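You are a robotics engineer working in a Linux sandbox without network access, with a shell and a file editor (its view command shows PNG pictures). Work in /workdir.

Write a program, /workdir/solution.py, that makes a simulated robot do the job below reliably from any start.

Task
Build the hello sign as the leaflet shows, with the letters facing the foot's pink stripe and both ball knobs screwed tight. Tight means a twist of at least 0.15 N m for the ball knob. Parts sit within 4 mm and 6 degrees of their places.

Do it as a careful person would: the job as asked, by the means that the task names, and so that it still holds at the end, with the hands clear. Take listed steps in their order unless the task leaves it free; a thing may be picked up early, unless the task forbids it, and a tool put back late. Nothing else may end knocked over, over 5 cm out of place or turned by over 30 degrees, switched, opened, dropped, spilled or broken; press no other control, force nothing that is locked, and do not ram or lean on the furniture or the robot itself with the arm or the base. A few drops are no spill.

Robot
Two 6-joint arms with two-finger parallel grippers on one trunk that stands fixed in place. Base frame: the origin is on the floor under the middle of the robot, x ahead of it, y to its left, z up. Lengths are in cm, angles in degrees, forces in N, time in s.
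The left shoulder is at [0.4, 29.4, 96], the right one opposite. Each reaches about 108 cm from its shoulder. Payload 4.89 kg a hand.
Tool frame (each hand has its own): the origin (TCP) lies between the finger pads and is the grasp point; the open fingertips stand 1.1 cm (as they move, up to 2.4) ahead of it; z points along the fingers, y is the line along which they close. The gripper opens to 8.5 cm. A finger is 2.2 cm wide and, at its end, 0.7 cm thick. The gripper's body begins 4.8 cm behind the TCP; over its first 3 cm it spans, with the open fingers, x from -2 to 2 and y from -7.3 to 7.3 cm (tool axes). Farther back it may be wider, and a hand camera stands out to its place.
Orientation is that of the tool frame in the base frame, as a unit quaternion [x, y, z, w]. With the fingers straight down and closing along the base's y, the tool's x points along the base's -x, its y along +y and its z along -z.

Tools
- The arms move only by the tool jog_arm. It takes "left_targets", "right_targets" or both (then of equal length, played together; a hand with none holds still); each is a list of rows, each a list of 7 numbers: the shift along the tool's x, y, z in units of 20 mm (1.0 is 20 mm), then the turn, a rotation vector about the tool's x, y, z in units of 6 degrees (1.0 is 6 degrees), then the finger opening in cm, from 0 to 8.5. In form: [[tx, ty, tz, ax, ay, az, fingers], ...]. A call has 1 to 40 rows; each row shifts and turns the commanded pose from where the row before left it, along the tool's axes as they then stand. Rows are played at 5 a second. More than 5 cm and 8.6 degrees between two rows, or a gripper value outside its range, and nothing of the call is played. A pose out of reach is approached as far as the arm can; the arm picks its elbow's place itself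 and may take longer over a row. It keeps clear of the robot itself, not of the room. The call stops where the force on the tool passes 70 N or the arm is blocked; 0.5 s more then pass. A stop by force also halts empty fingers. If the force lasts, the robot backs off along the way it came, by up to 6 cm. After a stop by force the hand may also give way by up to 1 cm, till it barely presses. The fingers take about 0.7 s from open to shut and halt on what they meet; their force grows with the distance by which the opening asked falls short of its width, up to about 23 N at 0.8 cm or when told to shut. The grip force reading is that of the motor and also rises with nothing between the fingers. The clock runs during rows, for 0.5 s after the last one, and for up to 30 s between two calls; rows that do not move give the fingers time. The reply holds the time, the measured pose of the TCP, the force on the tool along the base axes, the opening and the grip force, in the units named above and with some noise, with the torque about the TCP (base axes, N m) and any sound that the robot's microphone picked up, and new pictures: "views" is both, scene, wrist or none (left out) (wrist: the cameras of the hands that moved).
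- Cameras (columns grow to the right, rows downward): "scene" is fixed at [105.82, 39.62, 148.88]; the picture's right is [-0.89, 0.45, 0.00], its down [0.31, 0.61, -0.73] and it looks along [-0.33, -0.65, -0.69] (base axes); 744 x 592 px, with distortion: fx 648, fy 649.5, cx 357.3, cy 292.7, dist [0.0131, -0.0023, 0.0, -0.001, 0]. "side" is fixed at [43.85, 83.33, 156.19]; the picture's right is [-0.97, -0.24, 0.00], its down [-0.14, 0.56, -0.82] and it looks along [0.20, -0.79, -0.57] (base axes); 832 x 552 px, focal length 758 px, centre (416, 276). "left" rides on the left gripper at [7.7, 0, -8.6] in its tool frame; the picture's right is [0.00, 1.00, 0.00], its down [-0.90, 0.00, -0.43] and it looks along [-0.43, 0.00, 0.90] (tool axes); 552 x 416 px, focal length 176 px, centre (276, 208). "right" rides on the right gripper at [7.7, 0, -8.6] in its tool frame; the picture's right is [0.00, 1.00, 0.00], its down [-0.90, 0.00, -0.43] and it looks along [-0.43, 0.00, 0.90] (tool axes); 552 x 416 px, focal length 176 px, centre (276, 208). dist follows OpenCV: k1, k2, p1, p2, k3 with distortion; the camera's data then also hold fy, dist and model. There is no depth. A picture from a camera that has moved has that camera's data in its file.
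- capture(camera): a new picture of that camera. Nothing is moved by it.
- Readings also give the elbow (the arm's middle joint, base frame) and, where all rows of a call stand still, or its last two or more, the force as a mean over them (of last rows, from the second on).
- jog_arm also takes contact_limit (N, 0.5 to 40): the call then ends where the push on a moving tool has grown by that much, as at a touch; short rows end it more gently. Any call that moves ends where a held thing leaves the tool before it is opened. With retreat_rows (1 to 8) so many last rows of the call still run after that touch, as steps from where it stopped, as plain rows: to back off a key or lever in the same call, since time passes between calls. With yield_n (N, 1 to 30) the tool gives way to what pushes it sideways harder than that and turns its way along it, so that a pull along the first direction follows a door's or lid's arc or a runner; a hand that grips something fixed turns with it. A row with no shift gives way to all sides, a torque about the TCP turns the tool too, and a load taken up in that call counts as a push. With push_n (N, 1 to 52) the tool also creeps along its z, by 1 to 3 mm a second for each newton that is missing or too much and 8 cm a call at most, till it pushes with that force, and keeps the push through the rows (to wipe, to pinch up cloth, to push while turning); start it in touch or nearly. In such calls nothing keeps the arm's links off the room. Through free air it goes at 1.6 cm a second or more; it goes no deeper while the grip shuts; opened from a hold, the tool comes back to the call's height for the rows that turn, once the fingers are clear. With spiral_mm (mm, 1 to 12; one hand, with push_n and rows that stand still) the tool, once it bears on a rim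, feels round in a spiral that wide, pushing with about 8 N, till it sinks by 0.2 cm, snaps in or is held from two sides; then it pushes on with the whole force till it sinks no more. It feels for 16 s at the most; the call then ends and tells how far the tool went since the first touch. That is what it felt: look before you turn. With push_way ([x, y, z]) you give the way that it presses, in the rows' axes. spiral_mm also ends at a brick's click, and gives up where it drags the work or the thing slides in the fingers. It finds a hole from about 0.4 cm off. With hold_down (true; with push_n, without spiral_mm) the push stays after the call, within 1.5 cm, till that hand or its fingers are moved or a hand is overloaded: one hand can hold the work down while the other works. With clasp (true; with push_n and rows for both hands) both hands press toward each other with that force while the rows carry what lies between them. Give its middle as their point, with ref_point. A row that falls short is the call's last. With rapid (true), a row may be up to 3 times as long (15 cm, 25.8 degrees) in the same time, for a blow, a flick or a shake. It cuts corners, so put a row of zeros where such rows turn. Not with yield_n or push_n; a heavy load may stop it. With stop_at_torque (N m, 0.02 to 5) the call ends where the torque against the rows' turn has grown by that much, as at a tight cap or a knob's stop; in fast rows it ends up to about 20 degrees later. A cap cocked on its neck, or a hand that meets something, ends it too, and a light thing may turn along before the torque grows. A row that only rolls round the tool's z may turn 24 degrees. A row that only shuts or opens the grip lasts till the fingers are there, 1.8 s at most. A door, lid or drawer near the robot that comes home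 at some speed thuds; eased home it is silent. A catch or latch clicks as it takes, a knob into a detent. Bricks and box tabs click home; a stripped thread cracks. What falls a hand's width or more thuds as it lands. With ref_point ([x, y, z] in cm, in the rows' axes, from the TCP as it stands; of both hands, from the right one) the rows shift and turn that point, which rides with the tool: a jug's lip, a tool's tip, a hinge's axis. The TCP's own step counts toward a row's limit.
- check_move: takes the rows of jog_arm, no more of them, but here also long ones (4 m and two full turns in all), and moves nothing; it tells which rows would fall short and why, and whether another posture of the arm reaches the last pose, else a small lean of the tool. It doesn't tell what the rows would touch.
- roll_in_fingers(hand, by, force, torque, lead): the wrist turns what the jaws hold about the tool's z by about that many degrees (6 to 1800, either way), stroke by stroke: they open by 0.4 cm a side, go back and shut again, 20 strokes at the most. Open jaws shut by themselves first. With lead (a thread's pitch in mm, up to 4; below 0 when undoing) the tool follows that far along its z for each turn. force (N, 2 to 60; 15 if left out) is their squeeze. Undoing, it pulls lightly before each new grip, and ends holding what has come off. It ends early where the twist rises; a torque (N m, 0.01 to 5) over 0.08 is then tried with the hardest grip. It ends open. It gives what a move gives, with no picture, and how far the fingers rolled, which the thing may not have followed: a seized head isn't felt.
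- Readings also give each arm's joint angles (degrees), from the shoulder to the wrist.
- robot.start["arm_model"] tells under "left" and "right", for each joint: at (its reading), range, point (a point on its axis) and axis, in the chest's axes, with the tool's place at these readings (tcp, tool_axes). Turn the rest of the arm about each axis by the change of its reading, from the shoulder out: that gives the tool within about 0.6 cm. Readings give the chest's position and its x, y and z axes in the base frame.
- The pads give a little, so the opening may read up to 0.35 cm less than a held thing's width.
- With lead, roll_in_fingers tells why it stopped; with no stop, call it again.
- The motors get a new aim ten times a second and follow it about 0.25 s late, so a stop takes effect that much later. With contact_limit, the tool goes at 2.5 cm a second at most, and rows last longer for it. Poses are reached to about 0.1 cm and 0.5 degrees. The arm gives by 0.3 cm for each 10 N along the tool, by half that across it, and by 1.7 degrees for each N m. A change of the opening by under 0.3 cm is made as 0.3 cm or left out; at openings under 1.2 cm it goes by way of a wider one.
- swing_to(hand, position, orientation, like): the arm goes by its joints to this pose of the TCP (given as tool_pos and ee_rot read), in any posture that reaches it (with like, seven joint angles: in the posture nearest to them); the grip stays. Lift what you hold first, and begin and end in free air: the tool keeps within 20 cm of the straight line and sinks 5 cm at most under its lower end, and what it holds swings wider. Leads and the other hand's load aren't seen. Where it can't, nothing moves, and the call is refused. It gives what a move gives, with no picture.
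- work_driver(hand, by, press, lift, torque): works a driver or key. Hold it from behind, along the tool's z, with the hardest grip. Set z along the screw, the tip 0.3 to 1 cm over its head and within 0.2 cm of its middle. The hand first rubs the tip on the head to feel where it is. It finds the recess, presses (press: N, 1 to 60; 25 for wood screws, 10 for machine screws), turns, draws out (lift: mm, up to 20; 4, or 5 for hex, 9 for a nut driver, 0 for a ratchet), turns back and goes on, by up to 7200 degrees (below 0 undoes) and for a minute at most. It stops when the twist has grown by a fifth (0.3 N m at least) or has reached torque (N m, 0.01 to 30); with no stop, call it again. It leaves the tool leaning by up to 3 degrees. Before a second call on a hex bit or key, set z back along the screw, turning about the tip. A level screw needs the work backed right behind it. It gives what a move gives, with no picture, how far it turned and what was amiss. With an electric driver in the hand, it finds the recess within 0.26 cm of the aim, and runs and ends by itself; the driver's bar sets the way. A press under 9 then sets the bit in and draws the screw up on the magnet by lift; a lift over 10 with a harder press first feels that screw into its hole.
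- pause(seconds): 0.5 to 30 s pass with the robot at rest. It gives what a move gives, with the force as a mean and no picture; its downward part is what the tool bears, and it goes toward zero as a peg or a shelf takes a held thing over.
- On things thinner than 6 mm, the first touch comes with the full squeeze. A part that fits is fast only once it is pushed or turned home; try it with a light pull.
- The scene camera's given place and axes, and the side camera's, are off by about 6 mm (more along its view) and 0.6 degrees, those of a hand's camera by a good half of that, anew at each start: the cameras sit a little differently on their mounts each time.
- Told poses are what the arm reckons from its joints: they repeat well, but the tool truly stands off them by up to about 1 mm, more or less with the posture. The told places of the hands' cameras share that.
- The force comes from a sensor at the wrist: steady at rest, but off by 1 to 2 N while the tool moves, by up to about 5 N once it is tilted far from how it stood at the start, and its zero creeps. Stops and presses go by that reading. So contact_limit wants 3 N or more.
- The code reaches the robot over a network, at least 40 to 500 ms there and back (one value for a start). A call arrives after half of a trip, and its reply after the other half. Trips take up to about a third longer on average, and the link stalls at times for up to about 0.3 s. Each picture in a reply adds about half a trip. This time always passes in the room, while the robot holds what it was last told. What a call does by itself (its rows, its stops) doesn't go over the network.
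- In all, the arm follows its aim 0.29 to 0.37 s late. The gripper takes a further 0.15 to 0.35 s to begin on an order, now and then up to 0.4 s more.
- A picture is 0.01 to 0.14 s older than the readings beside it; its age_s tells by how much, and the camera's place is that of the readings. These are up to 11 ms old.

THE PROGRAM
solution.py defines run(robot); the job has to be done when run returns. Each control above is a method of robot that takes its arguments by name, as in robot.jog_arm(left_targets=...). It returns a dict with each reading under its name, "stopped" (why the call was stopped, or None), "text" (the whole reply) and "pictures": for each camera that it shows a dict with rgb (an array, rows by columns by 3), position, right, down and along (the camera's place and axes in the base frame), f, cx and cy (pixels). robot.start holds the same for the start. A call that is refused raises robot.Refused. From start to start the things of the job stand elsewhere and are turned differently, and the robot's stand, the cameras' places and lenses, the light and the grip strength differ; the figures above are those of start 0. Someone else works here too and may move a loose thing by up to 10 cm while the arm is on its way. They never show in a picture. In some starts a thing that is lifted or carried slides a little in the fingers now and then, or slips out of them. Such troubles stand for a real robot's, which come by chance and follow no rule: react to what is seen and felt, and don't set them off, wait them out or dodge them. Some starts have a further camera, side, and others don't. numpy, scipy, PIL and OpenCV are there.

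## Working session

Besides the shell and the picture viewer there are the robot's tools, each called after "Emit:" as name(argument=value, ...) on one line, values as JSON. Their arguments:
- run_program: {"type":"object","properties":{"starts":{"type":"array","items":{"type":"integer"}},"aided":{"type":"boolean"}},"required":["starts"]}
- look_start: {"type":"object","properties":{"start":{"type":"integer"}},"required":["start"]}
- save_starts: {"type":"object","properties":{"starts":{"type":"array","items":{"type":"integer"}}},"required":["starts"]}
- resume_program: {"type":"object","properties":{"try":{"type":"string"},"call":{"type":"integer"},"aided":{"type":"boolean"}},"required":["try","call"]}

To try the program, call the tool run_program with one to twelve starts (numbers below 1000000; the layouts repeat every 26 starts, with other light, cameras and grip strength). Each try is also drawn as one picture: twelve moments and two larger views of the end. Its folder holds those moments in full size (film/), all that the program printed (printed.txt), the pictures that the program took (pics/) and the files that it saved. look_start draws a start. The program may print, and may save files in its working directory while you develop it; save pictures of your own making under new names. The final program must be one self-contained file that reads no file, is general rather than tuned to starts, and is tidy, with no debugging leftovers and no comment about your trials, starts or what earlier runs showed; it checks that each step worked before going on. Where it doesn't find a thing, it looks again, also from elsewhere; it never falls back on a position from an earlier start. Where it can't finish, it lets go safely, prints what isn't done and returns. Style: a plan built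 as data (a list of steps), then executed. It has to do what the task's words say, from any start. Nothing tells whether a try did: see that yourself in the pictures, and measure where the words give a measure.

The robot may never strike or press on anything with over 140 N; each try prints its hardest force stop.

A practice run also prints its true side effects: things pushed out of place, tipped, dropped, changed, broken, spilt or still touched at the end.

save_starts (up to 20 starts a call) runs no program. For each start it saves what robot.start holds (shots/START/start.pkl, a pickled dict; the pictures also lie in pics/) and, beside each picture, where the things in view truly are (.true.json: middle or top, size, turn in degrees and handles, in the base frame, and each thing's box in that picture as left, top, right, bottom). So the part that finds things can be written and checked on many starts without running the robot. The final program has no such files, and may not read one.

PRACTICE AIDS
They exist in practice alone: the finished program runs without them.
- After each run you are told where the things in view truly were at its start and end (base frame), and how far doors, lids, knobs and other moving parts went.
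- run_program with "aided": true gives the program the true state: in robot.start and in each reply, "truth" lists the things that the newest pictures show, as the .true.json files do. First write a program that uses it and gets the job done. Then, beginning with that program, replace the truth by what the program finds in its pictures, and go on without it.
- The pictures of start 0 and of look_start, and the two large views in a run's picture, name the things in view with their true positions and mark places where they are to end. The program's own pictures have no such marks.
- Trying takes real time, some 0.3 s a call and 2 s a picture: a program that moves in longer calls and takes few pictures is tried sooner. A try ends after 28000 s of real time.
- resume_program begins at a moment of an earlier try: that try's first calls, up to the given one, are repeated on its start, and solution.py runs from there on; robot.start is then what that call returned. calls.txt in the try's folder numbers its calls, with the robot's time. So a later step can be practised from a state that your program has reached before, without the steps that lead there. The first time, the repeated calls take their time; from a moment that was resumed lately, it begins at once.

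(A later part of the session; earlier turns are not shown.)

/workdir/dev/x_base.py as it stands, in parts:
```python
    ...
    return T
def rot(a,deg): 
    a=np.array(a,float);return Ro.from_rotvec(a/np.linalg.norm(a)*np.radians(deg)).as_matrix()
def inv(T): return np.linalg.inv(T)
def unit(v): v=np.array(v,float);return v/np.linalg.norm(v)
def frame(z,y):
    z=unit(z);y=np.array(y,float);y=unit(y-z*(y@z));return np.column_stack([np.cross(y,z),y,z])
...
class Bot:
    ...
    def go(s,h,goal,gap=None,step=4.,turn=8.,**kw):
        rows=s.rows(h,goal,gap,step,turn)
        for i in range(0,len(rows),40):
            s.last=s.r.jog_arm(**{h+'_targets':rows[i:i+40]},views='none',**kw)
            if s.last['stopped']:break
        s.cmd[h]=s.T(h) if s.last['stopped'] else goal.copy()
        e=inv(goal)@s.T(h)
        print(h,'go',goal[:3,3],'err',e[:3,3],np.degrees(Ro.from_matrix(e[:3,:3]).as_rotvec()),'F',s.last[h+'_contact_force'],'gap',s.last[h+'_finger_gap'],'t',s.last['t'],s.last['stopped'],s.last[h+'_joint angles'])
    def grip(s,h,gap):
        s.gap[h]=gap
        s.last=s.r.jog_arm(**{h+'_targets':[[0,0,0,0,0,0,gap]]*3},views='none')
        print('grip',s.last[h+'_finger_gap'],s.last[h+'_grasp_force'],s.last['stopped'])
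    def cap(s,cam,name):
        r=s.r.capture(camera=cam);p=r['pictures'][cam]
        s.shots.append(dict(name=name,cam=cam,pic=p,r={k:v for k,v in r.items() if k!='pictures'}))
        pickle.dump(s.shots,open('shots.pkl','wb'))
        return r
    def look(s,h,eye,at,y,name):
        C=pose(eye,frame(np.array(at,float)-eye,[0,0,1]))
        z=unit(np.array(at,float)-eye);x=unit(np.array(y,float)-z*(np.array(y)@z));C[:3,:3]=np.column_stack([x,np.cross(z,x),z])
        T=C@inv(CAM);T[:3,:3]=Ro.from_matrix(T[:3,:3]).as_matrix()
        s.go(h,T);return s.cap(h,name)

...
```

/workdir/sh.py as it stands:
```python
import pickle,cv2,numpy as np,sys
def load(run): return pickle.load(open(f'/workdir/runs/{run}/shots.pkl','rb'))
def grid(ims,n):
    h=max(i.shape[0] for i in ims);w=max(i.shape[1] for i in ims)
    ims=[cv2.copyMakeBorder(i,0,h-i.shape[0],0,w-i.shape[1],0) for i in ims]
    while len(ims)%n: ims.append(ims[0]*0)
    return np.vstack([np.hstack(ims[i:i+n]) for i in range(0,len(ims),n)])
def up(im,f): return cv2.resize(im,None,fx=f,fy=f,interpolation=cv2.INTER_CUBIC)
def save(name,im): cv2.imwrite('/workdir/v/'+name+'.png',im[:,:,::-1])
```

View /workdir/v/a.png

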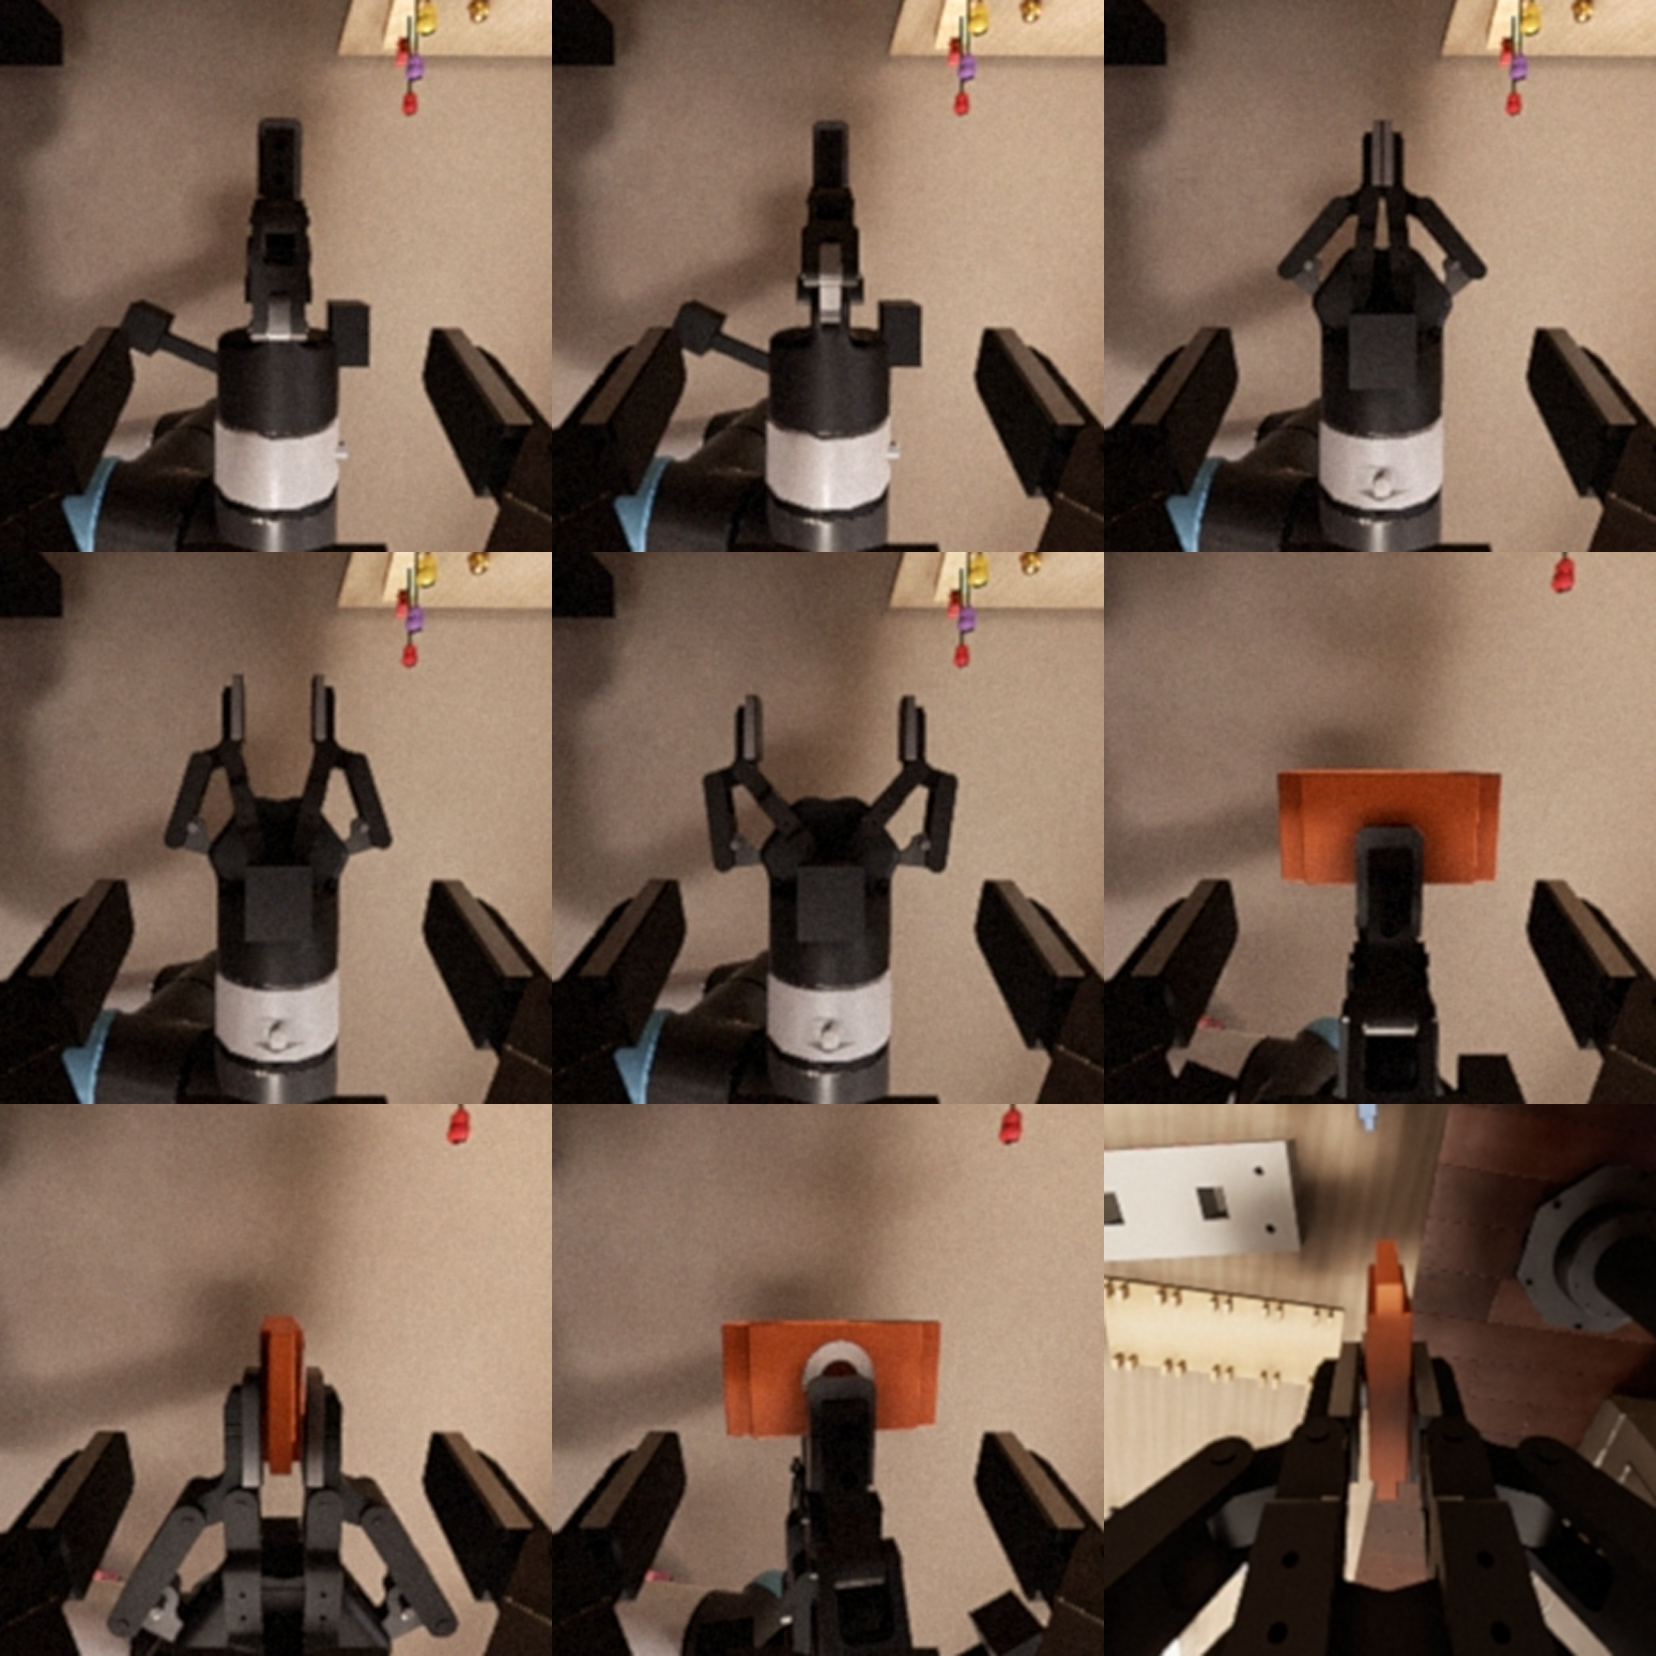

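```bash
cd /workdir; cat >> sh.py <<'E'
from scipy.spatial.transform import Rotation as Ro
def toolT(s,h):
    return None
def rect(pic,o,ex,ey,xr,yr,ppc=30,gridstep=1,gamma=.6):
    xs=np.arange(xr[0],xr[1],1/ppc);ys=np.arange(yr[0],yr[1],1/ppc)
    P=np.array(o,float)+xs[None,:,None]*np.array(ex,float)+ys[:,None,None]*np.array(ey,float)
    d=P-pic['position'];z=d@pic['along']
    u=d@pic['right']/z*pic['f']+pic['cx']-.5;v=d@pic['down']/z*pic.get('fy',pic['f'])+pic['cy']-.5
    im=cv2.remap(pic['rgb'],u.astype('f'),v.astype('f'),cv2.INTER_CUBIC)
    im=(255*(im/255.)**gamma).astype(np.uint8)
    if gridstep:
        ov=im.copy()
        for x in np.arange(np.ceil(xr[0]),xr[1],gridstep):
            c=int(round((x-xr[0])*ppc));cv2.line(ov,(c,0),(c,im.shape[0]),(0,255,255) if x else (0,255,0),1)
        for y in np.arange(np.ceil(yr[0]),yr[1],gridstep):
            c=int(round((y-yr[0])*ppc));cv2.line(ov,(0,c),(im.shape[1],c),(0,255,255) if y else (0,255,0),1)
        im=cv2.addWeighted(im,.7,ov,.3,0)
        for x in np.arange(np.ceil(xr[0]),xr[1],gridstep): cv2.putText(im,'%g'%x,(int((x-xr[0])*ppc)+1,10),0,.35,(0,0,255),1)
        for y in np.arange(np.ceil(yr[0]),yr[1],gridstep): cv2.putText(im,'%g'%y,(1,int((y-yr[0])*ppc)-1),0,.35,(0,0,255),1)
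    return im
E
python3 -c "
from sh import *
S=load('005_start0')
D={s['name']:s['pic'] for s in S}
ims=[rect(D[k],[50,-15,104],[-1,0,0],[0,0,-1],(-10.5,10.5),(-16.5,3.5),28) for k in ['h_side0','h_front0','h_front2','h_front4','h_front6','h_front8.5']]
save('a',grid(ims,3))
"
```

```text
(no output)
```

View /workdir/v/a.png

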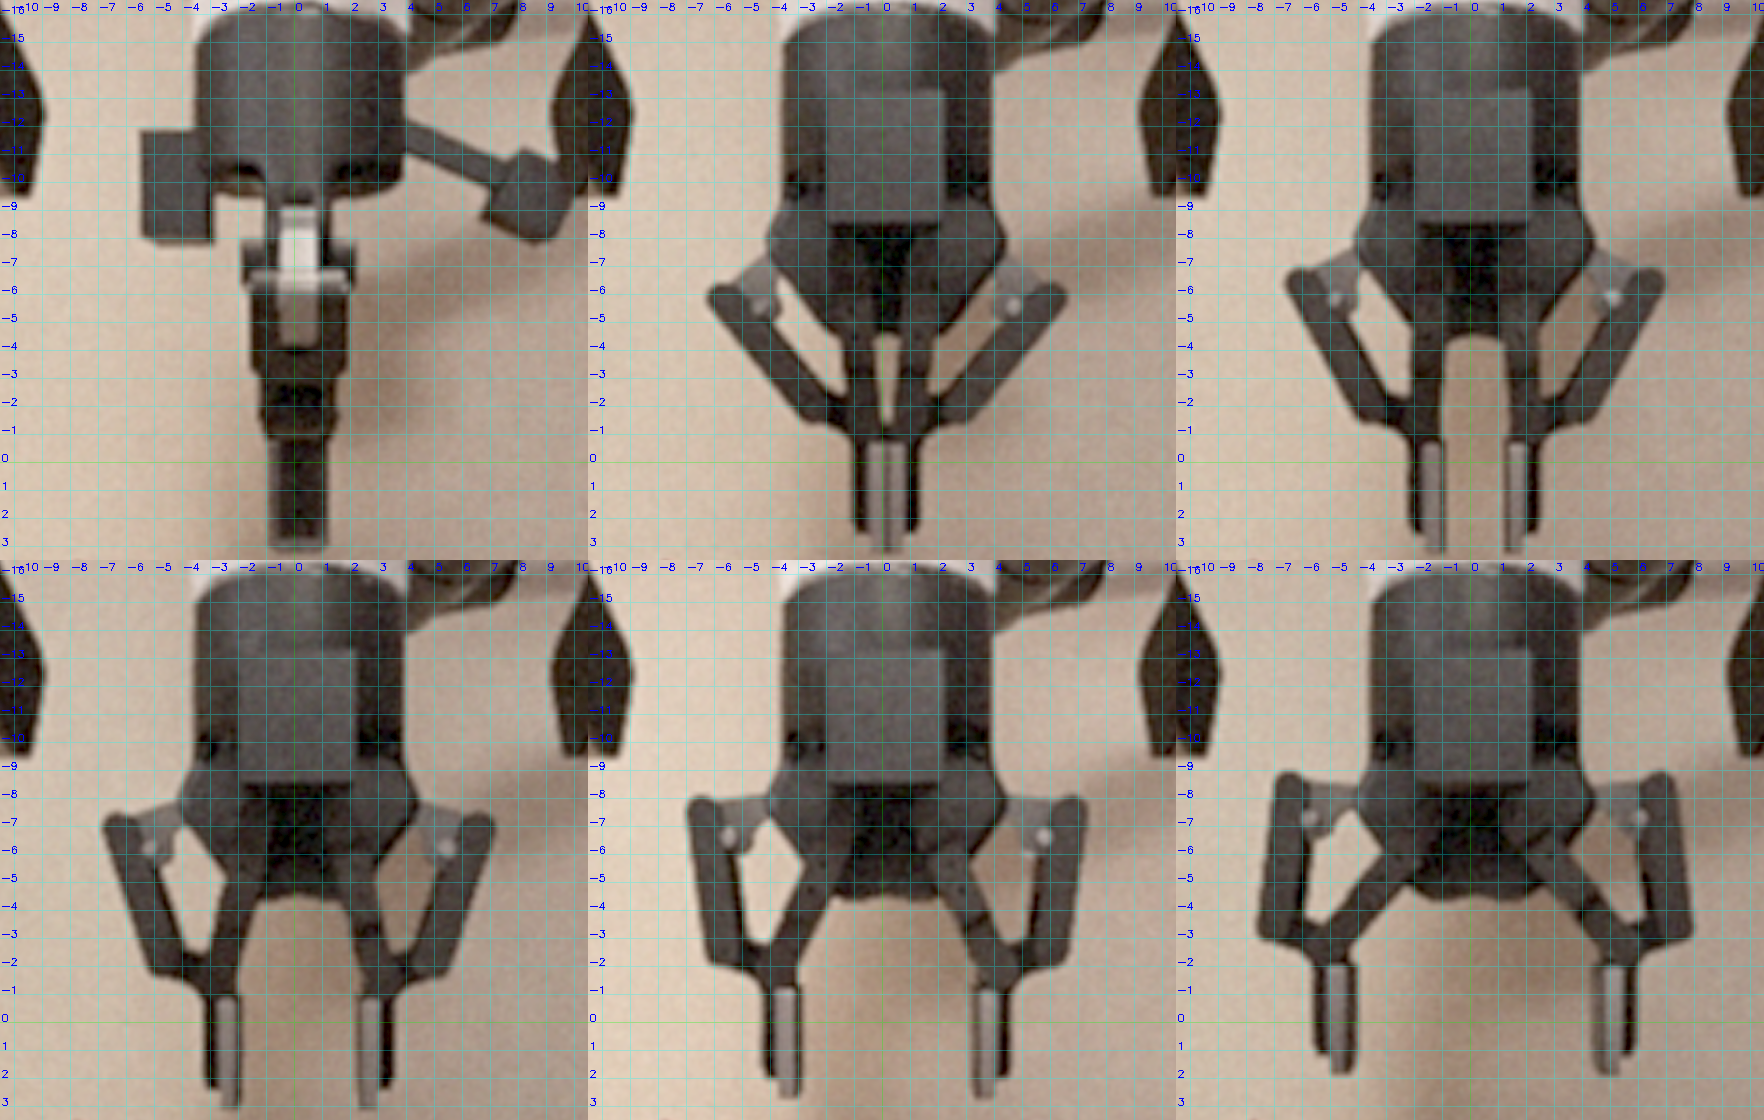

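View /workdir/v/b.png

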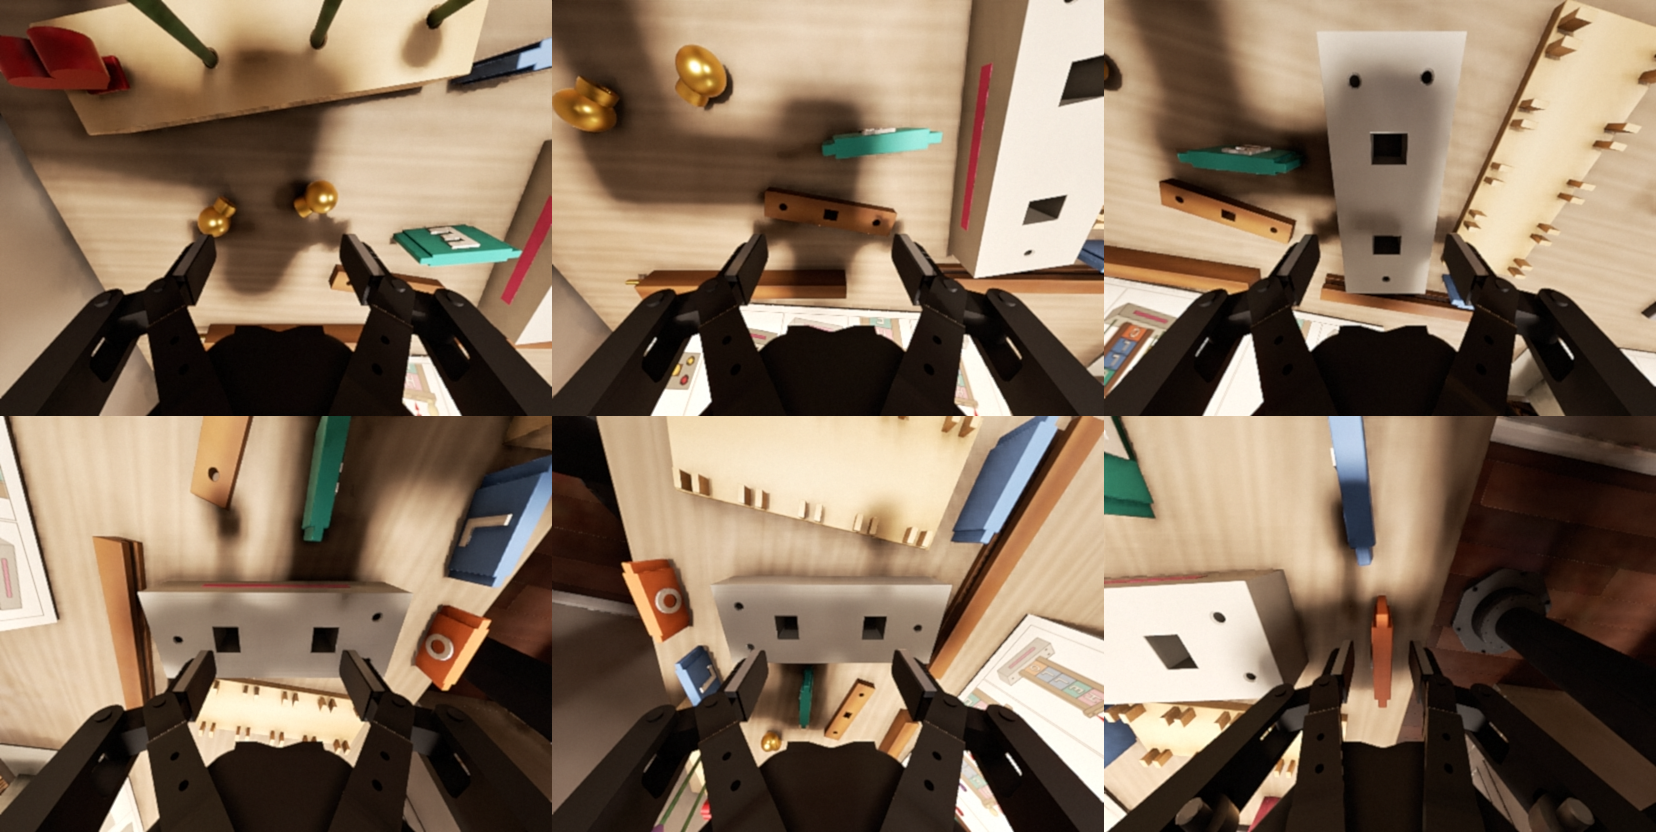

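```bash
cd /workdir; python3 -c "
from sh import *
S=load('005_start0')
D={s['name']:s['pic'] for s in S}
def ax(y):
    y=np.radians(y);return [np.cos(y),np.sin(y),0],[np.sin(y),-np.cos(y),0]
a=rect(D['foot2'],[81,-16.6,78],*ax(12),(-11,11),(-5,5),45,gamma=.8)
b=rect(D['rail'],[86.7,-31.2,75.2],*ax(79),(-7,7),(-2.5,2.5),60,gamma=.8)
c=rect(D['rail'],[76.3,-39.8,75.3],*ax(-51),(-3,3),(-3,3),60,gamma=.8)
d=rect(D['knobs'],[76.3,-39.8,75.3],*ax(-51),(-3,3),(-3,3),60,gamma=.8)
e=rect(D['O_back'],[50,-15,107.6],[1,0,0],[0,0,-1],(-5,5),(-3,3),60,gamma=.8)
f=rect(D['rail'],[80.2,-28.1,77.8],*ax(-84),(-5,5),(-2,2),60,gamma=.8)
save('a',grid([np.hstack([a,np.pad(e,((0,90),(0,0),(0,0)))]),np.hstack([np.pad(b,((0,60),(0,0),(0,0))),c,d]),f],1)[:1150])
"
```

```text
(no output)
```

View /workdir/v/a.png

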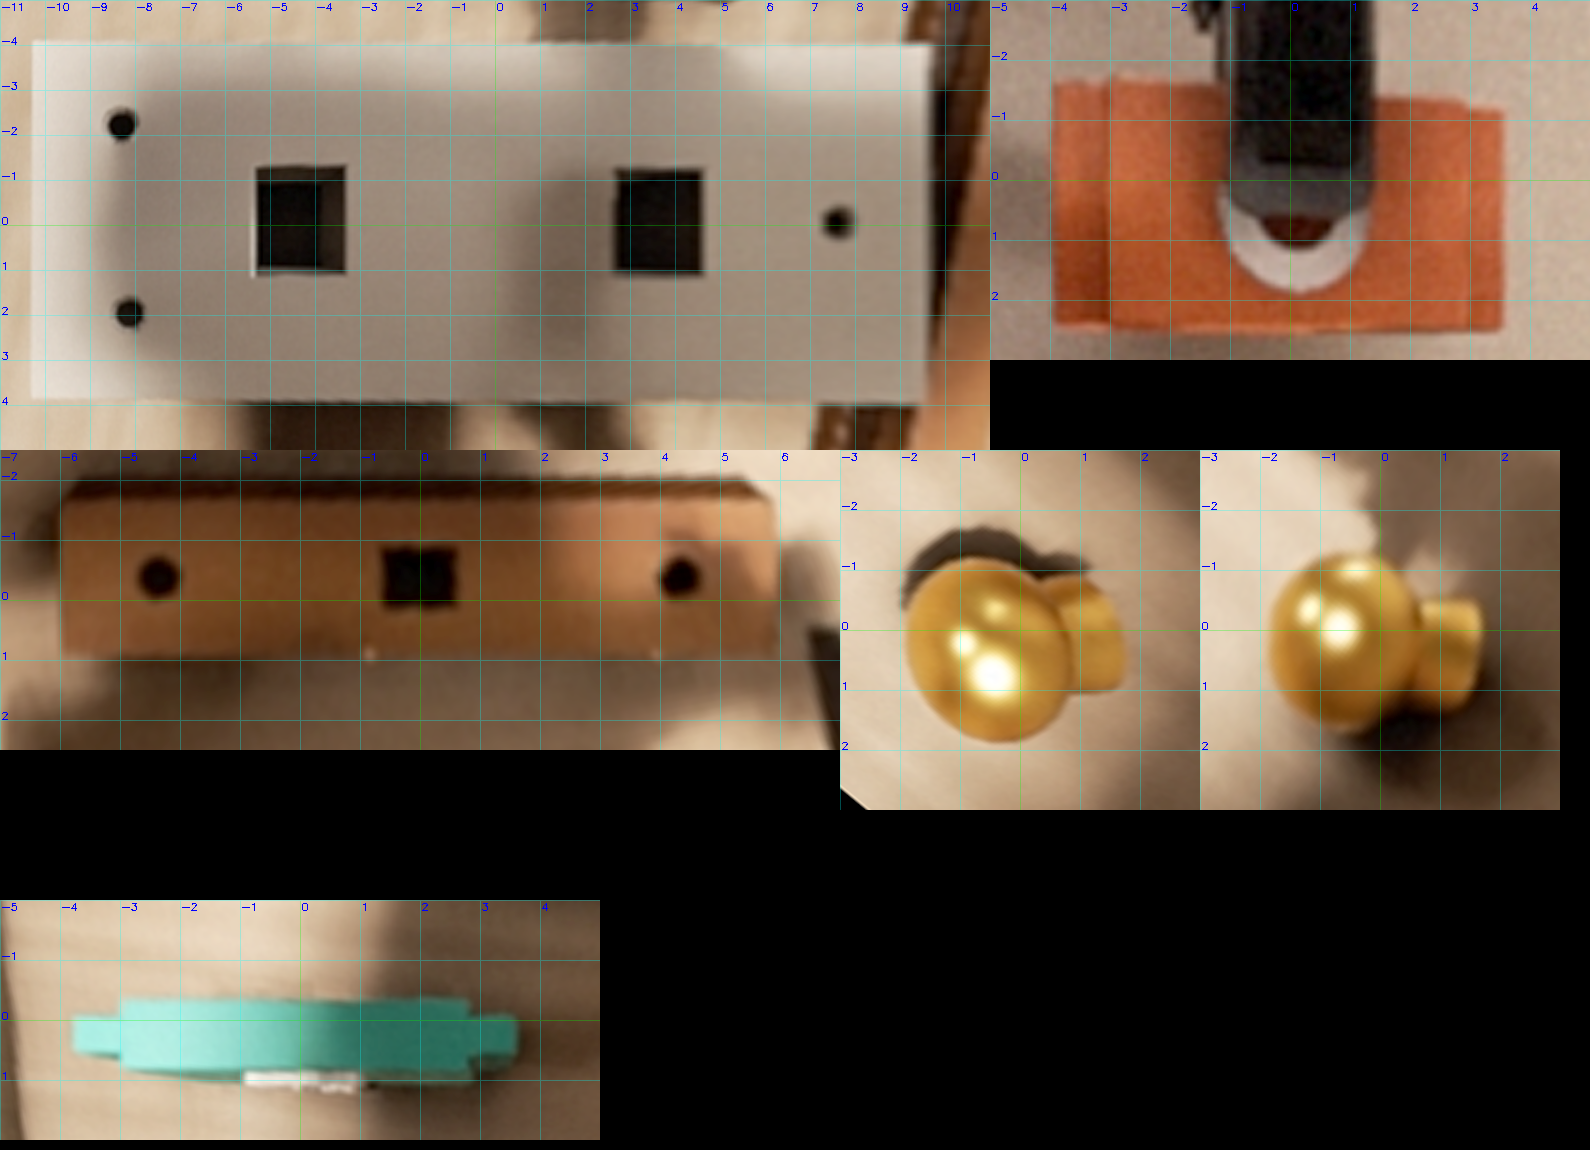

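```bash
cd /workdir
cat > dev/a_geom.py <<'E'
"""Builds the HELLO sign.

Lengths are in cm and angles in degrees. A pose is a 4 x 4 matrix in the base frame.
"""
import itertools
from dataclasses import dataclass, field

import cv2
import numpy as np
from scipy.spatial.transform import Rotation


# ---------------------------------------------------------------- geometry

X, Y, Z = np.eye(3)


def unit(v):
    v = np.asarray(v, float)
    return v / np.maximum(np.linalg.norm(v, axis=-1, keepdims=True), 1e-12)


def pose(place=(0, 0, 0), axes=None):
    place = np.asarray(place, float)
    axes = np.eye(3) if axes is None else np.asarray(axes, float)
    out = np.zeros(np.broadcast_shapes(place.shape[:-1], axes.shape[:-2]) + (4, 4))
    out[..., :3, :3], out[..., :3, 3], out[..., 3, 3] = axes, place, 1
    return out


def shift(x=0.0, y=0.0, z=0.0):
    return pose(np.stack(np.broadcast_arrays(x, y, z), -1))


def turn(axis, degrees):
    vectors = np.radians(np.asarray(degrees, float))[..., None] * unit(axis)
    axes = Rotation.from_rotvec(vectors.reshape(-1, 3)).as_matrix()
    return pose(axes=axes.reshape(vectors.shape + (3,)))


def aimed(place, z, y):
    """The pose at a place whose z is as given and whose y is as near as can be to the one given."""
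    z = unit(z)
    x = unit(np.cross(y, z))
    return pose(place, np.stack(np.broadcast_arrays(x, np.cross(z, x), z), -1))


def inverse(frame):
    axes = np.swapaxes(frame[..., :3, :3], -1, -2)
    return pose(-(axes @ frame[..., :3, 3:])[..., 0], axes)


def carry(frame, points):
    return np.asarray(points, float) @ np.swapaxes(frame[..., :3, :3], -1, -2) + frame[..., None, :3, 3]


def twisted(frame, twist):
    """The frame shifted and turned along its own axes by six numbers (cm, radians)."""
    return frame @ pose(twist[:3], Rotation.from_rotvec(twist[3:]).as_matrix())


def twist_between(a, b):
    step = inverse(a) @ b
    return np.r_[step[:3, 3], Rotation.from_matrix(step[:3, :3]).as_rotvec()]


def apart(a, b):
    """Distance (cm) and angle (degrees) between two poses."""
    twist = twist_between(a, b)
    return np.linalg.norm(twist[:3]), np.degrees(np.linalg.norm(twist[3:]))


def between(a, b, count):
    """Poses along the straight way from a (left out) to b."""
    share = np.arange(1, count + 1)[:, None] / count
    twist = twist_between(a, b)
    return a @ pose(share * twist[:3], Rotation.from_rotvec(share * twist[3:]).as_matrix())


def heading(direction):
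    return np.degrees(np.arctan2(direction[1], direction[0]))


@dataclass
class Boxes:
    """Oriented boxes: their poses and half sizes."""
    frames: np.ndarray
    halves: np.ndarray

    @staticmethod
    def spanning(*spans):
        """Upright boxes, each given as (x0, x1, y0, y1, z0, z1)."""
        spans = np.array(spans, float).reshape(-1, 3, 2)
        return Boxes(pose(spans.mean(2)), np.abs(spans[..., 1] - spans[..., 0]) / 2)

    @staticmethod
    def joined(groups):
        groups = [Boxes.spanning(), *groups]
        return Boxes(np.concatenate([g.frames for g in groups]), np.concatenate([g.halves for g in groups]))

    def at(self, frame):
        return Boxes(frame @ self.frames, self.halves)

    def grown(self, by):
        return Boxes(self.frames, np.maximum(self.halves + by, 1e-3))

    def only(self, which):
        return Boxes(self.frames[which], self.halves[which])

    def corners(self):
        signs = np.array(list(itertools.product((-1, 1), repeat=3)))
        return carry(self.frames, self.halves[:, None] * signs).reshape(-1, 3)

    def local(self, points):
        axes = self.frames[:, :3, :3]
        offsets = np.einsum("kij,ki->kj", axes, self.frames[:, :3, 3])
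        flat = points.reshape(-1, 3) @ axes.transpose(1, 0, 2).reshape(3, -1)
        return flat.reshape(points.shape[:-1] + offsets.shape) - offsets

    def distances(self, points):
        """Distance from each point to each box; 0 inside."""
        beyond = np.maximum(np.abs(self.local(points)) - self.halves, 0)
        return np.sqrt(np.einsum("...i,...i->...", beyond, beyond))

    def hide(self, eye, points):
        """Which points have a box between them and the eye."""
        start = self.local(eye)
        way = self.local(points) - start
        way = np.where(np.abs(way) < 1e-9, 1e-9, way)
        middle, spread = -start / way, self.halves / np.abs(way)
        enter, leave = (middle - spread).max(-1), (middle + spread).min(-1)
        return ((enter < leave) & (enter < 1) & (leave > 0)).any(-1)


def separation(frames_a, halves_a, frames_b, halves_b):
    """The widest gap between paired boxes along any separating axis; negative where they overlap."""
    back = np.swapaxes(frames_a[:, :3, :3], 1, 2)
    axes = back @ frames_b[:, :3, :3]
    offset = (back @ (frames_b[:, :3, 3:] - frames_a[:, :3, 3:]))[..., 0]
    size = np.abs(axes)
    gap_a = np.abs(offset) - halves_a - np.einsum("nij,nj->ni", size, halves_b)
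    gap_b = np.abs(np.einsum("nij,ni->nj", axes, offset)) - halves_b - np.einsum("nij,ni->nj", size, halves_a)
    one, two = [1, 2, 0], [2, 0, 1]
    across = (np.abs(offset[:, two, None] * axes[:, one] - offset[:, one, None] * axes[:, two])
              - halves_a[:, one, None] * size[:, two] - halves_a[:, two, None] * size[:, one]
              - halves_b[:, None, one] * size[:, :, two] - halves_b[:, None, two] * size[:, :, one])
    length = np.sqrt(np.maximum(1 - axes ** 2, 1e-12))
    gap_c = np.where(length > 0.05, across / length, -np.inf)
    return np.maximum(np.maximum(gap_a.max(1), gap_b.max(1)), gap_c.max((1, 2)))


def clearance(frames, halves, obstacles, enough):
    """For each of many sets of boxes, how far it stays from the obstacles, up to `enough`."""
    halves = np.broadcast_to(halves, frames.shape[:2] + (3,))
    result = np.full(len(frames), float(enough))
    if not frames.size or not len(obstacles.frames):
        return result
    centres, radii = frames[..., :3, 3], np.linalg.norm(halves, axis=-1)
    middle = centres.mean(1)
    extent = (np.linalg.norm(centres - middle[:, None], axis=-1) + radii).max(1)
    sets, others = np.nonzero(obstacles.distances(middle) < extent[:, None] + enough)
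    for first in range(0, len(sets), 20000):
        n, k = sets[first:first + 20000], others[first:first + 20000]
        local = (centres[n] - obstacles.frames[k, None, :3, 3]) @ obstacles.frames[k, :3, :3]
        beyond = np.maximum(np.abs(local) - obstacles.halves[k, None], 0)
        pair, m = np.nonzero(np.einsum("...i,...i->...", beyond, beyond) < (radii[n] + enough) ** 2)
        n, k = n[pair], k[pair]
        np.minimum.at(result, n, separation(frames[n, m], halves[n, m], obstacles.frames[k], obstacles.halves[k]))
    return result
E
cat > dev/b_arm.py <<'E'


# ---------------------------------------------------------------- the robot's build

UPPER_ARM, FOREARM, WRIST_ASIDE, WRIST_ON, HAND_LENGTH = 42.5, 39.2, 13.4, 10.0, 24.2
JOINT_LOW = np.array([-165, -90, 7, -60, 18, -171.0])
JOINT_HIGH = np.array([165, 105, 158, 268, 162, 171.0])
TOOL_AT_ZERO = pose(axes=[[-1, 0, 0], [0, 0, 1], [0, 1, 0]])
CAMERA_IN_TOOL = aimed((7.7, 0, -8.6), (-0.43, 0, 0.903), (-0.903, 0, -0.43))
WIDEST = 8.5


class Linkage:
    """One arm's kinematics, elbow up and wrist outward. The left arm is the right one's mirror image."""

    def __init__(self, side, start):
        self.side = side
        self.base = np.add(start["chest position"], start["arm_model"][side]["point"][0])
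        hand = 1 if side == "right" else -1
        self.mirror = pose(self.base, np.diag([1, hand, 1]))
        self.unmirror = np.diag([1.0, hand, 1, 1])

    def links(self, joints):
        """The frames of the turret, the elbow, the forearm's end and the wrist, and the tool's pose."""
        q = np.moveaxis(np.asarray(joints, float), -1, 0)
        turret = self.mirror @ turn(Z, q[0])
        elbow = turret @ turn(Y, q[1]) @ shift(z=UPPER_ARM)
        end = elbow @ turn(Y, q[2]) @ shift(z=FOREARM)
        wrist = end @ turn(Y, -q[3]) @ shift(WRIST_ON, WRIST_ASIDE)
        tool = wrist @ turn(X, -q[4]) @ turn(Y, q[5]) @ TOOL_AT_ZERO @ shift(z=HAND_LENGTH) @ self.unmirror
        return turret, elbow, end, wrist, tool

    def tool(self, joints):
        return self.links(joints)[-1]

    def solve(self, tools):
        """Joint angles for tool poses, and whether each pose is within reach."""
        local = inverse(self.mirror) @ tools @ self.unmirror
        wrist = local[..., :3, 3] - HAND_LENGTH * local[..., :3, 2]
        out = np.sqrt(np.maximum(wrist[..., 0] ** 2 + wrist[..., 1] ** 2 - WRIST_ASIDE ** 2, 1e-9))
        swing = np.arctan2(wrist[..., 1], wrist[..., 0]) - np.arctan2(WRIST_ASIDE, out)
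        m = turn(Z, -np.degrees(swing)) @ local @ inverse(TOOL_AT_ZERO)
        pitch = np.arctan2(-m[..., 0, 1], -m[..., 2, 1])
        bend = np.arccos(np.clip(m[..., 1, 1], -1, 1))
        roll = np.arctan2(-m[..., 1, 0], m[..., 1, 2])
        far, high = out - WRIST_ON * np.cos(pitch), wrist[..., 2] + WRIST_ON * np.sin(pitch)
        cosine = (far ** 2 + high ** 2 - UPPER_ARM ** 2 - FOREARM ** 2) / (2 * UPPER_ARM * FOREARM)
        elbow = np.arccos(np.clip(cosine, -1, 1))
        shoulder = np.arctan2(far, high) - np.arctan2(FOREARM * np.sin(elbow), UPPER_ARM + FOREARM * np.cos(elbow))
        joints = np.degrees(np.stack([swing, shoulder, elbow, shoulder + elbow - pitch, bend, roll], -1))
        joints[..., 3] = (joints[..., 3] + 76) % 360 - 76
        return joints, ((joints >= JOINT_LOW) & (joints <= JOINT_HIGH)).all(-1)
E
cat > t1.py <<'E'
exec(open('dev/a_geom.py').read()+open('dev/b_arm.py').read())
import pickle
np.set_printoptions(precision=2,suppress=True,linewidth=150)
s=pickle.load(open('shots/0/start.pkl','rb'))
for h in ('left','right'):
    L=Linkage(h,s);q=np.delete(s[h+'_joint angles'],2)
    T=L.tool(q);print(T[:3,3],s[h+'_tool_pos'],L.solve(T),q)
L=Linkage('left',s);q=np.array([19.3, 24.1, 110.5, 188.2, 23.2, -34.2]);print(L.tool(q),L.solve(L.tool(q)))
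L=Linkage('right',s)
def G(p,z,y): return aimed(p,z,y)
sn=lambda d:np.sin(np.radians(d));cs=lambda d:np.cos(np.radians(d))
for T in [G([95.5,-37,77.2],[0,0,-1],[-1,0,0]),G([95.5,-37,77.2],[0,0,-1],[1,0,0]),G([78,19,77],[1,0,-1],[0,-1,0]),G([78,19,77],[1,0,-1],[0,1,0])]:
    print(L.solve(T))
E
python3 t1.py
```

```text
[ 59.81   3.28 102.04] [59.79, 3.2, 102.05] (array([ 24.1,  23.2,  79.8, 103. ,  90. ,  24.1]), np.True_) [ 24.1  23.2  79.8 103.   90.   24.1]
[ 45.04 -46.46 102.41] [45.05, -46.49, 102.43] (array([-26.5, -14.7, 120.2, 105.4,  90. , -26.4]), np.True_) [-26.5 -14.7 120.2 105.4  90.  -26.4]
[[  0.     1.    -0.    49.78]
 [  0.23  -0.    -0.97 -11.07]
 [ -0.97   0.    -0.23 109.65]
 [  0.     0.     0.     1.  ]] (array([ 19.3,  24.1, 110.5, 188.2,  23.2, -34.2]), np.True_)
(array([ -5.42,  71.42,  30.56, 101.98,  90.  , -95.42]), np.True_)
(array([ -5.42,  71.42,  30.56, 101.98,  90.  ,  84.58]), np.True_)
(array([  38.6 ,   71.48,   51.84,  161.33,  116.18, -150.55]), np.True_)
(array([ 38.6 ,  71.48,  51.84, 161.33, 116.18,  29.45]), np.True_)
```

```bash
cd /workdir && python3 - <<'E'
s=open('/workdir/dev/x_base.py').read()
a=s.index('def pose(');b=s.index('def rot(')
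s=s[:a]+s[b:]
s=s.replace("def unit(v): v=np.array(v,float);return v/np.linalg.norm(v)\n","")
s=s.replace("        print(h,'go',goal[:3,3],'err',e[:3,3],np.degrees(Ro.from_matrix(e[:3,:3]).as_rotvec()),'F',s.last[h+'_contact_force'],'gap',s.last[h+'_finger_gap'],'t',s.last['t'],s.last['stopped'],s.last[h+'_joint angles'])",
"        if s.last['stopped'] or np.linalg.norm(e[:3,3])>.4 or kw: print(h,'go',goal[:3,3],'at',s.T(h)[:3,3],'F',s.last[h+'_contact_force'],'gap',s.last[h+'_finger_gap'],'t',s.last['t'],s.last['stopped'])")
s+='''
def jgo(b,h,T,gap=None):
    L=Linkage(h,b.r.start);q0=np.delete(b.last[h+'_joint angles'],2);q1,ok=L.solve(T)
    if not ok: print('UNREACH',q1)
    n=int(np.abs(q1-q0).max()/40)+1
    for i in range(1,n+1): b.go(h,L.tool(q0+(q1-q0)*i/n),gap)
def truth(b,name,near,cam='scene'):
    r=b.r.capture(camera=cam)
    t=min([t for t in r['truth'] if t['name']==name],key=lambda t:np.linalg.norm(np.array(t['centre'])-near),default=None)
    print('  truth',t and (name,t['centre'],t['yaw'],t['tilt'],t['foot_top_z']));return t
def raw(b,h,rows,**kw):
    b.last=b.r.jog_arm(**{h+'_targets':rows},views='none',**kw);b.cmd[h]=b.T(h)
    print('raw',kw,'at',b.T(h)[:3,3],'F',b.last[h+'_contact_force'],'Tq',b.last[h+'_wrist_torque'],'t',b.last['t'],b.last['stopped'],{k:v for k,v in b.last.items() if not k.startswith(('left','right','chest','t','stopped','pictures'))})
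sn=lambda d:np.sin(np.radians(d));cs=lambda d:np.cos(np.radians(d))
'''
open('/workdir/dev/x_base.py','w').write(s)
E
cat > dev/x3.py <<'E'
def run(robot):
    b=Bot(robot);h='right'
    b.go('left',pose([45,40,108],D()))
    b.go(h,pose([60,-38,104],D()))
    tip=aimed([95.5,-39,75.2],[sn(20),0,-cs(20)],[1,0,0]);G=tip@shift(z=-2.3)
    jgo(b,h,shift(z=22)@G@shift(z=-3),3.6)
    b.go(h,G@shift(z=-7));b.cap(h,'pre');b.go(h,G,step=2,contact_limit=8);b.grip(h,0);b.cap(h,'held')
    truth(b,'grooved post',G[:3,3])
    b.go(h,shift(z=8)@G);truth(b,'grooved post',G[:3,3]);b.cap(h,'lift')
    b.go(h,shift(-15,10,28)@G)
    # show
    P=aimed([55,-12,112],[0,0,-1],[1,0,0])
    jgo(b,h,P)
    b.go('left',pose([55,28,106],D(-90,45)))
    b.look('left',np.array([55.,8,108]),[55,-12,109.5],[1,0,0],'end')
    jgo(b,h,aimed([55,-8,112],[0,0,-1],[0,1,0]));b.cap('left','sideA')
    jgo(b,h,aimed([55,-8,112],[0,0,-1],[0,-1,0])@turn(Z,-1));b.cap('left','sideB')
    b.go('left',pose([50,35,108],D(-90,45)));b.go('left',pose([35,50,108],D()))
    # lay down: stud toward robot; post z = -x world, post x = -y world
    jgo(b,h,aimed([70,0,105],[0,0,-1],[0,-1,0]))
    G=aimed([79,19,77.6],[sn(5),0,-cs(5)],[0,-1,0])
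    G=aimed([79,19,77.6],[0,0,-1],[0,-1,0])
    print(Linkage(h,robot.start).solve(G))
    G=aimed([72,19,77.6],[0,0,-1],[0,-1,0])
    jgo(b,h,shift(z=8)@G);b.go(h,shift(z=-1)@G,step=1,contact_limit=4)
    b.grip(h,4);b.go(h,shift(z=8)@G);truth(b,'grooved post',G[:3,3],h);b.cap(h,'laid')
E
cat dev/a_geom.py dev/b_arm.py dev/x_base.py dev/x3.py > solution.py
```

```text
(no output)
```

Emit:
run_program(starts=[0], aided=true)

```text
start 0: the program ran to its end; ended at 64 s after 38 calls; force stops 0; side effects: none; picture: runs/006_start0/film.png
truly, at the start (base frame, cm): sign foot middle [81.0, -16.6, 76.0], turned 12.0 degrees; grooved post middle [94.7, -9.1, 75.2], turned 179.0 degrees; grooved post middle [95.5, -41.9, 75.2], turned 0.0 degrees; letter tile middle [64.5, -18.0, 75.9], turned 99.0 degrees; letter tile middle [67.3, -27.7, 75.9], turned 105.0 degrees; letter tile middle [91.1, -3.5, 75.9], turned 89.0 degrees; letter tile middle [80.2, -28.1, 75.9], turned -84.0 degrees; letter tile middle [74.1, 12.6, 75.9], turned 170.0 degrees; top rail middle [86.7, -31.2, 74.6], turned 79.0 degrees; heart topper middle [68.5, -52.1, 78.3], turned -82.0 degrees; wooden tulip middle [67.9, -46.5, 82.3], turned -82.0 degrees; wooden tulip middle [66.3, -35.6, 79.8], turned -82.0 degrees; wooden tulip middle [67.0, -41.1, 81.1], turned -82.0 degrees; ball knob middle [78.0, -48.2, 75.3], turned 141.0 degrees; ball knob middle [76.3, -39.8, 75.3], turned -51.0 degrees; tile holder middle [77.5, -4.0, 75.1], turned -90.0 degrees
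truly, at the end (base frame, cm): sign foot middle [81.0, -16.6, 76.0], turned 12.0 degrees; grooved post middle [94.7, -9.1, 75.2], turned 179.0 degrees; grooved post middle [68.9, 19.1, 75.2], turned -90.0 degrees; letter tile middle [64.5, -18.0, 75.9], turned 99.0 degrees; letter tile middle [67.3, -27.7, 75.9], turned 105.0 degrees; letter tile middle [91.1, -3.5, 75.9], turned 89.0 degrees; letter tile middle [80.2, -28.1, 75.9], turned -84.0 degrees; letter tile middle [74.1, 12.6, 75.9], turned 170.0 degrees; top rail middle [86.7, -31.2, 74.6], turned 79.0 degrees; heart topper middle [68.5, -52.1, 78.3], turned -82.0 degrees; wooden tulip middle [67.9, -46.5, 82.3], turned -82.0 degrees; wooden tulip middle [66.3, -35.6, 79.8], turned -82.0 degrees; wooden tulip middle [67.0, -41.1, 81.1], turned -82.0 degrees; ball knob middle [78.0, -48.2, 75.3], turned 141.0 degrees; ball knob middle [76.3, -39.8, 75.3], turned -51.0 degrees; hexagon bead middle [71.5, 25.2, 76.3], turned -90.0 degrees
right go [ 94.71 -39.    77.36] at [ 94.7  -38.98  77.44] F [-0.5, 0.0, 1.2] gap 3.57 t 16.3 None
grip 2.21 23.3 None
  truth ('grooved post', [95.5, -41.9, 75.3], 0.0, 90, [74.0, 76.6])
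  truth ('grooved post', [95.6, -41.9, 83.0], 0.0, 90, [81.6, 84.4])
(array([  31.77,   86.05,    0.  ,   86.05,   90.  , -148.23]), np.False_)
right go [72.  19.  76.6] at [71.82 19.02 77.83] F [0.1, -0.6, 0.7] gap 2.01 t 60.3 stopped in row 10 (right hand): the force on the tool changed by as much as was asked; the commanded pose now lies on the row's line, as far along as the tool got
grip 4.01 0.2 None
  truth ('grooved post', [68.9, 19.1, 75.2], -90.0, 90, [74.0, 76.4])
```

```bash
cd /workdir; python3 -c "
from sh import *
S=load('006_start0')
D={s['name']:s['pic'] for s in S}
a=rect(D['sideA'],[55,-7,109.5],[1,0,0],[0,0,-1],(-17,17),(-3,3),50,gamma=.7)
b=rect(D['sideB'],[55,-7,109.5],[1,0,0],[0,0,-1],(-17,17),(-3,3),50,gamma=.7)
c=rect(D['end'],[55,-2.55,109.5],[1,0,0],[0,0,-1],(-3,3),(-3.47,3.47),60,gamma=.7)
save('a',grid([a,b],1))
save('a',np.vstack([a,b,np.pad(np.hstack([c[:416],D['held']['rgb'],D['laid']['rgb']]),((0,0),(0,1700-360-1104),(0,0)))]))
"
```

```text
(no output)
```

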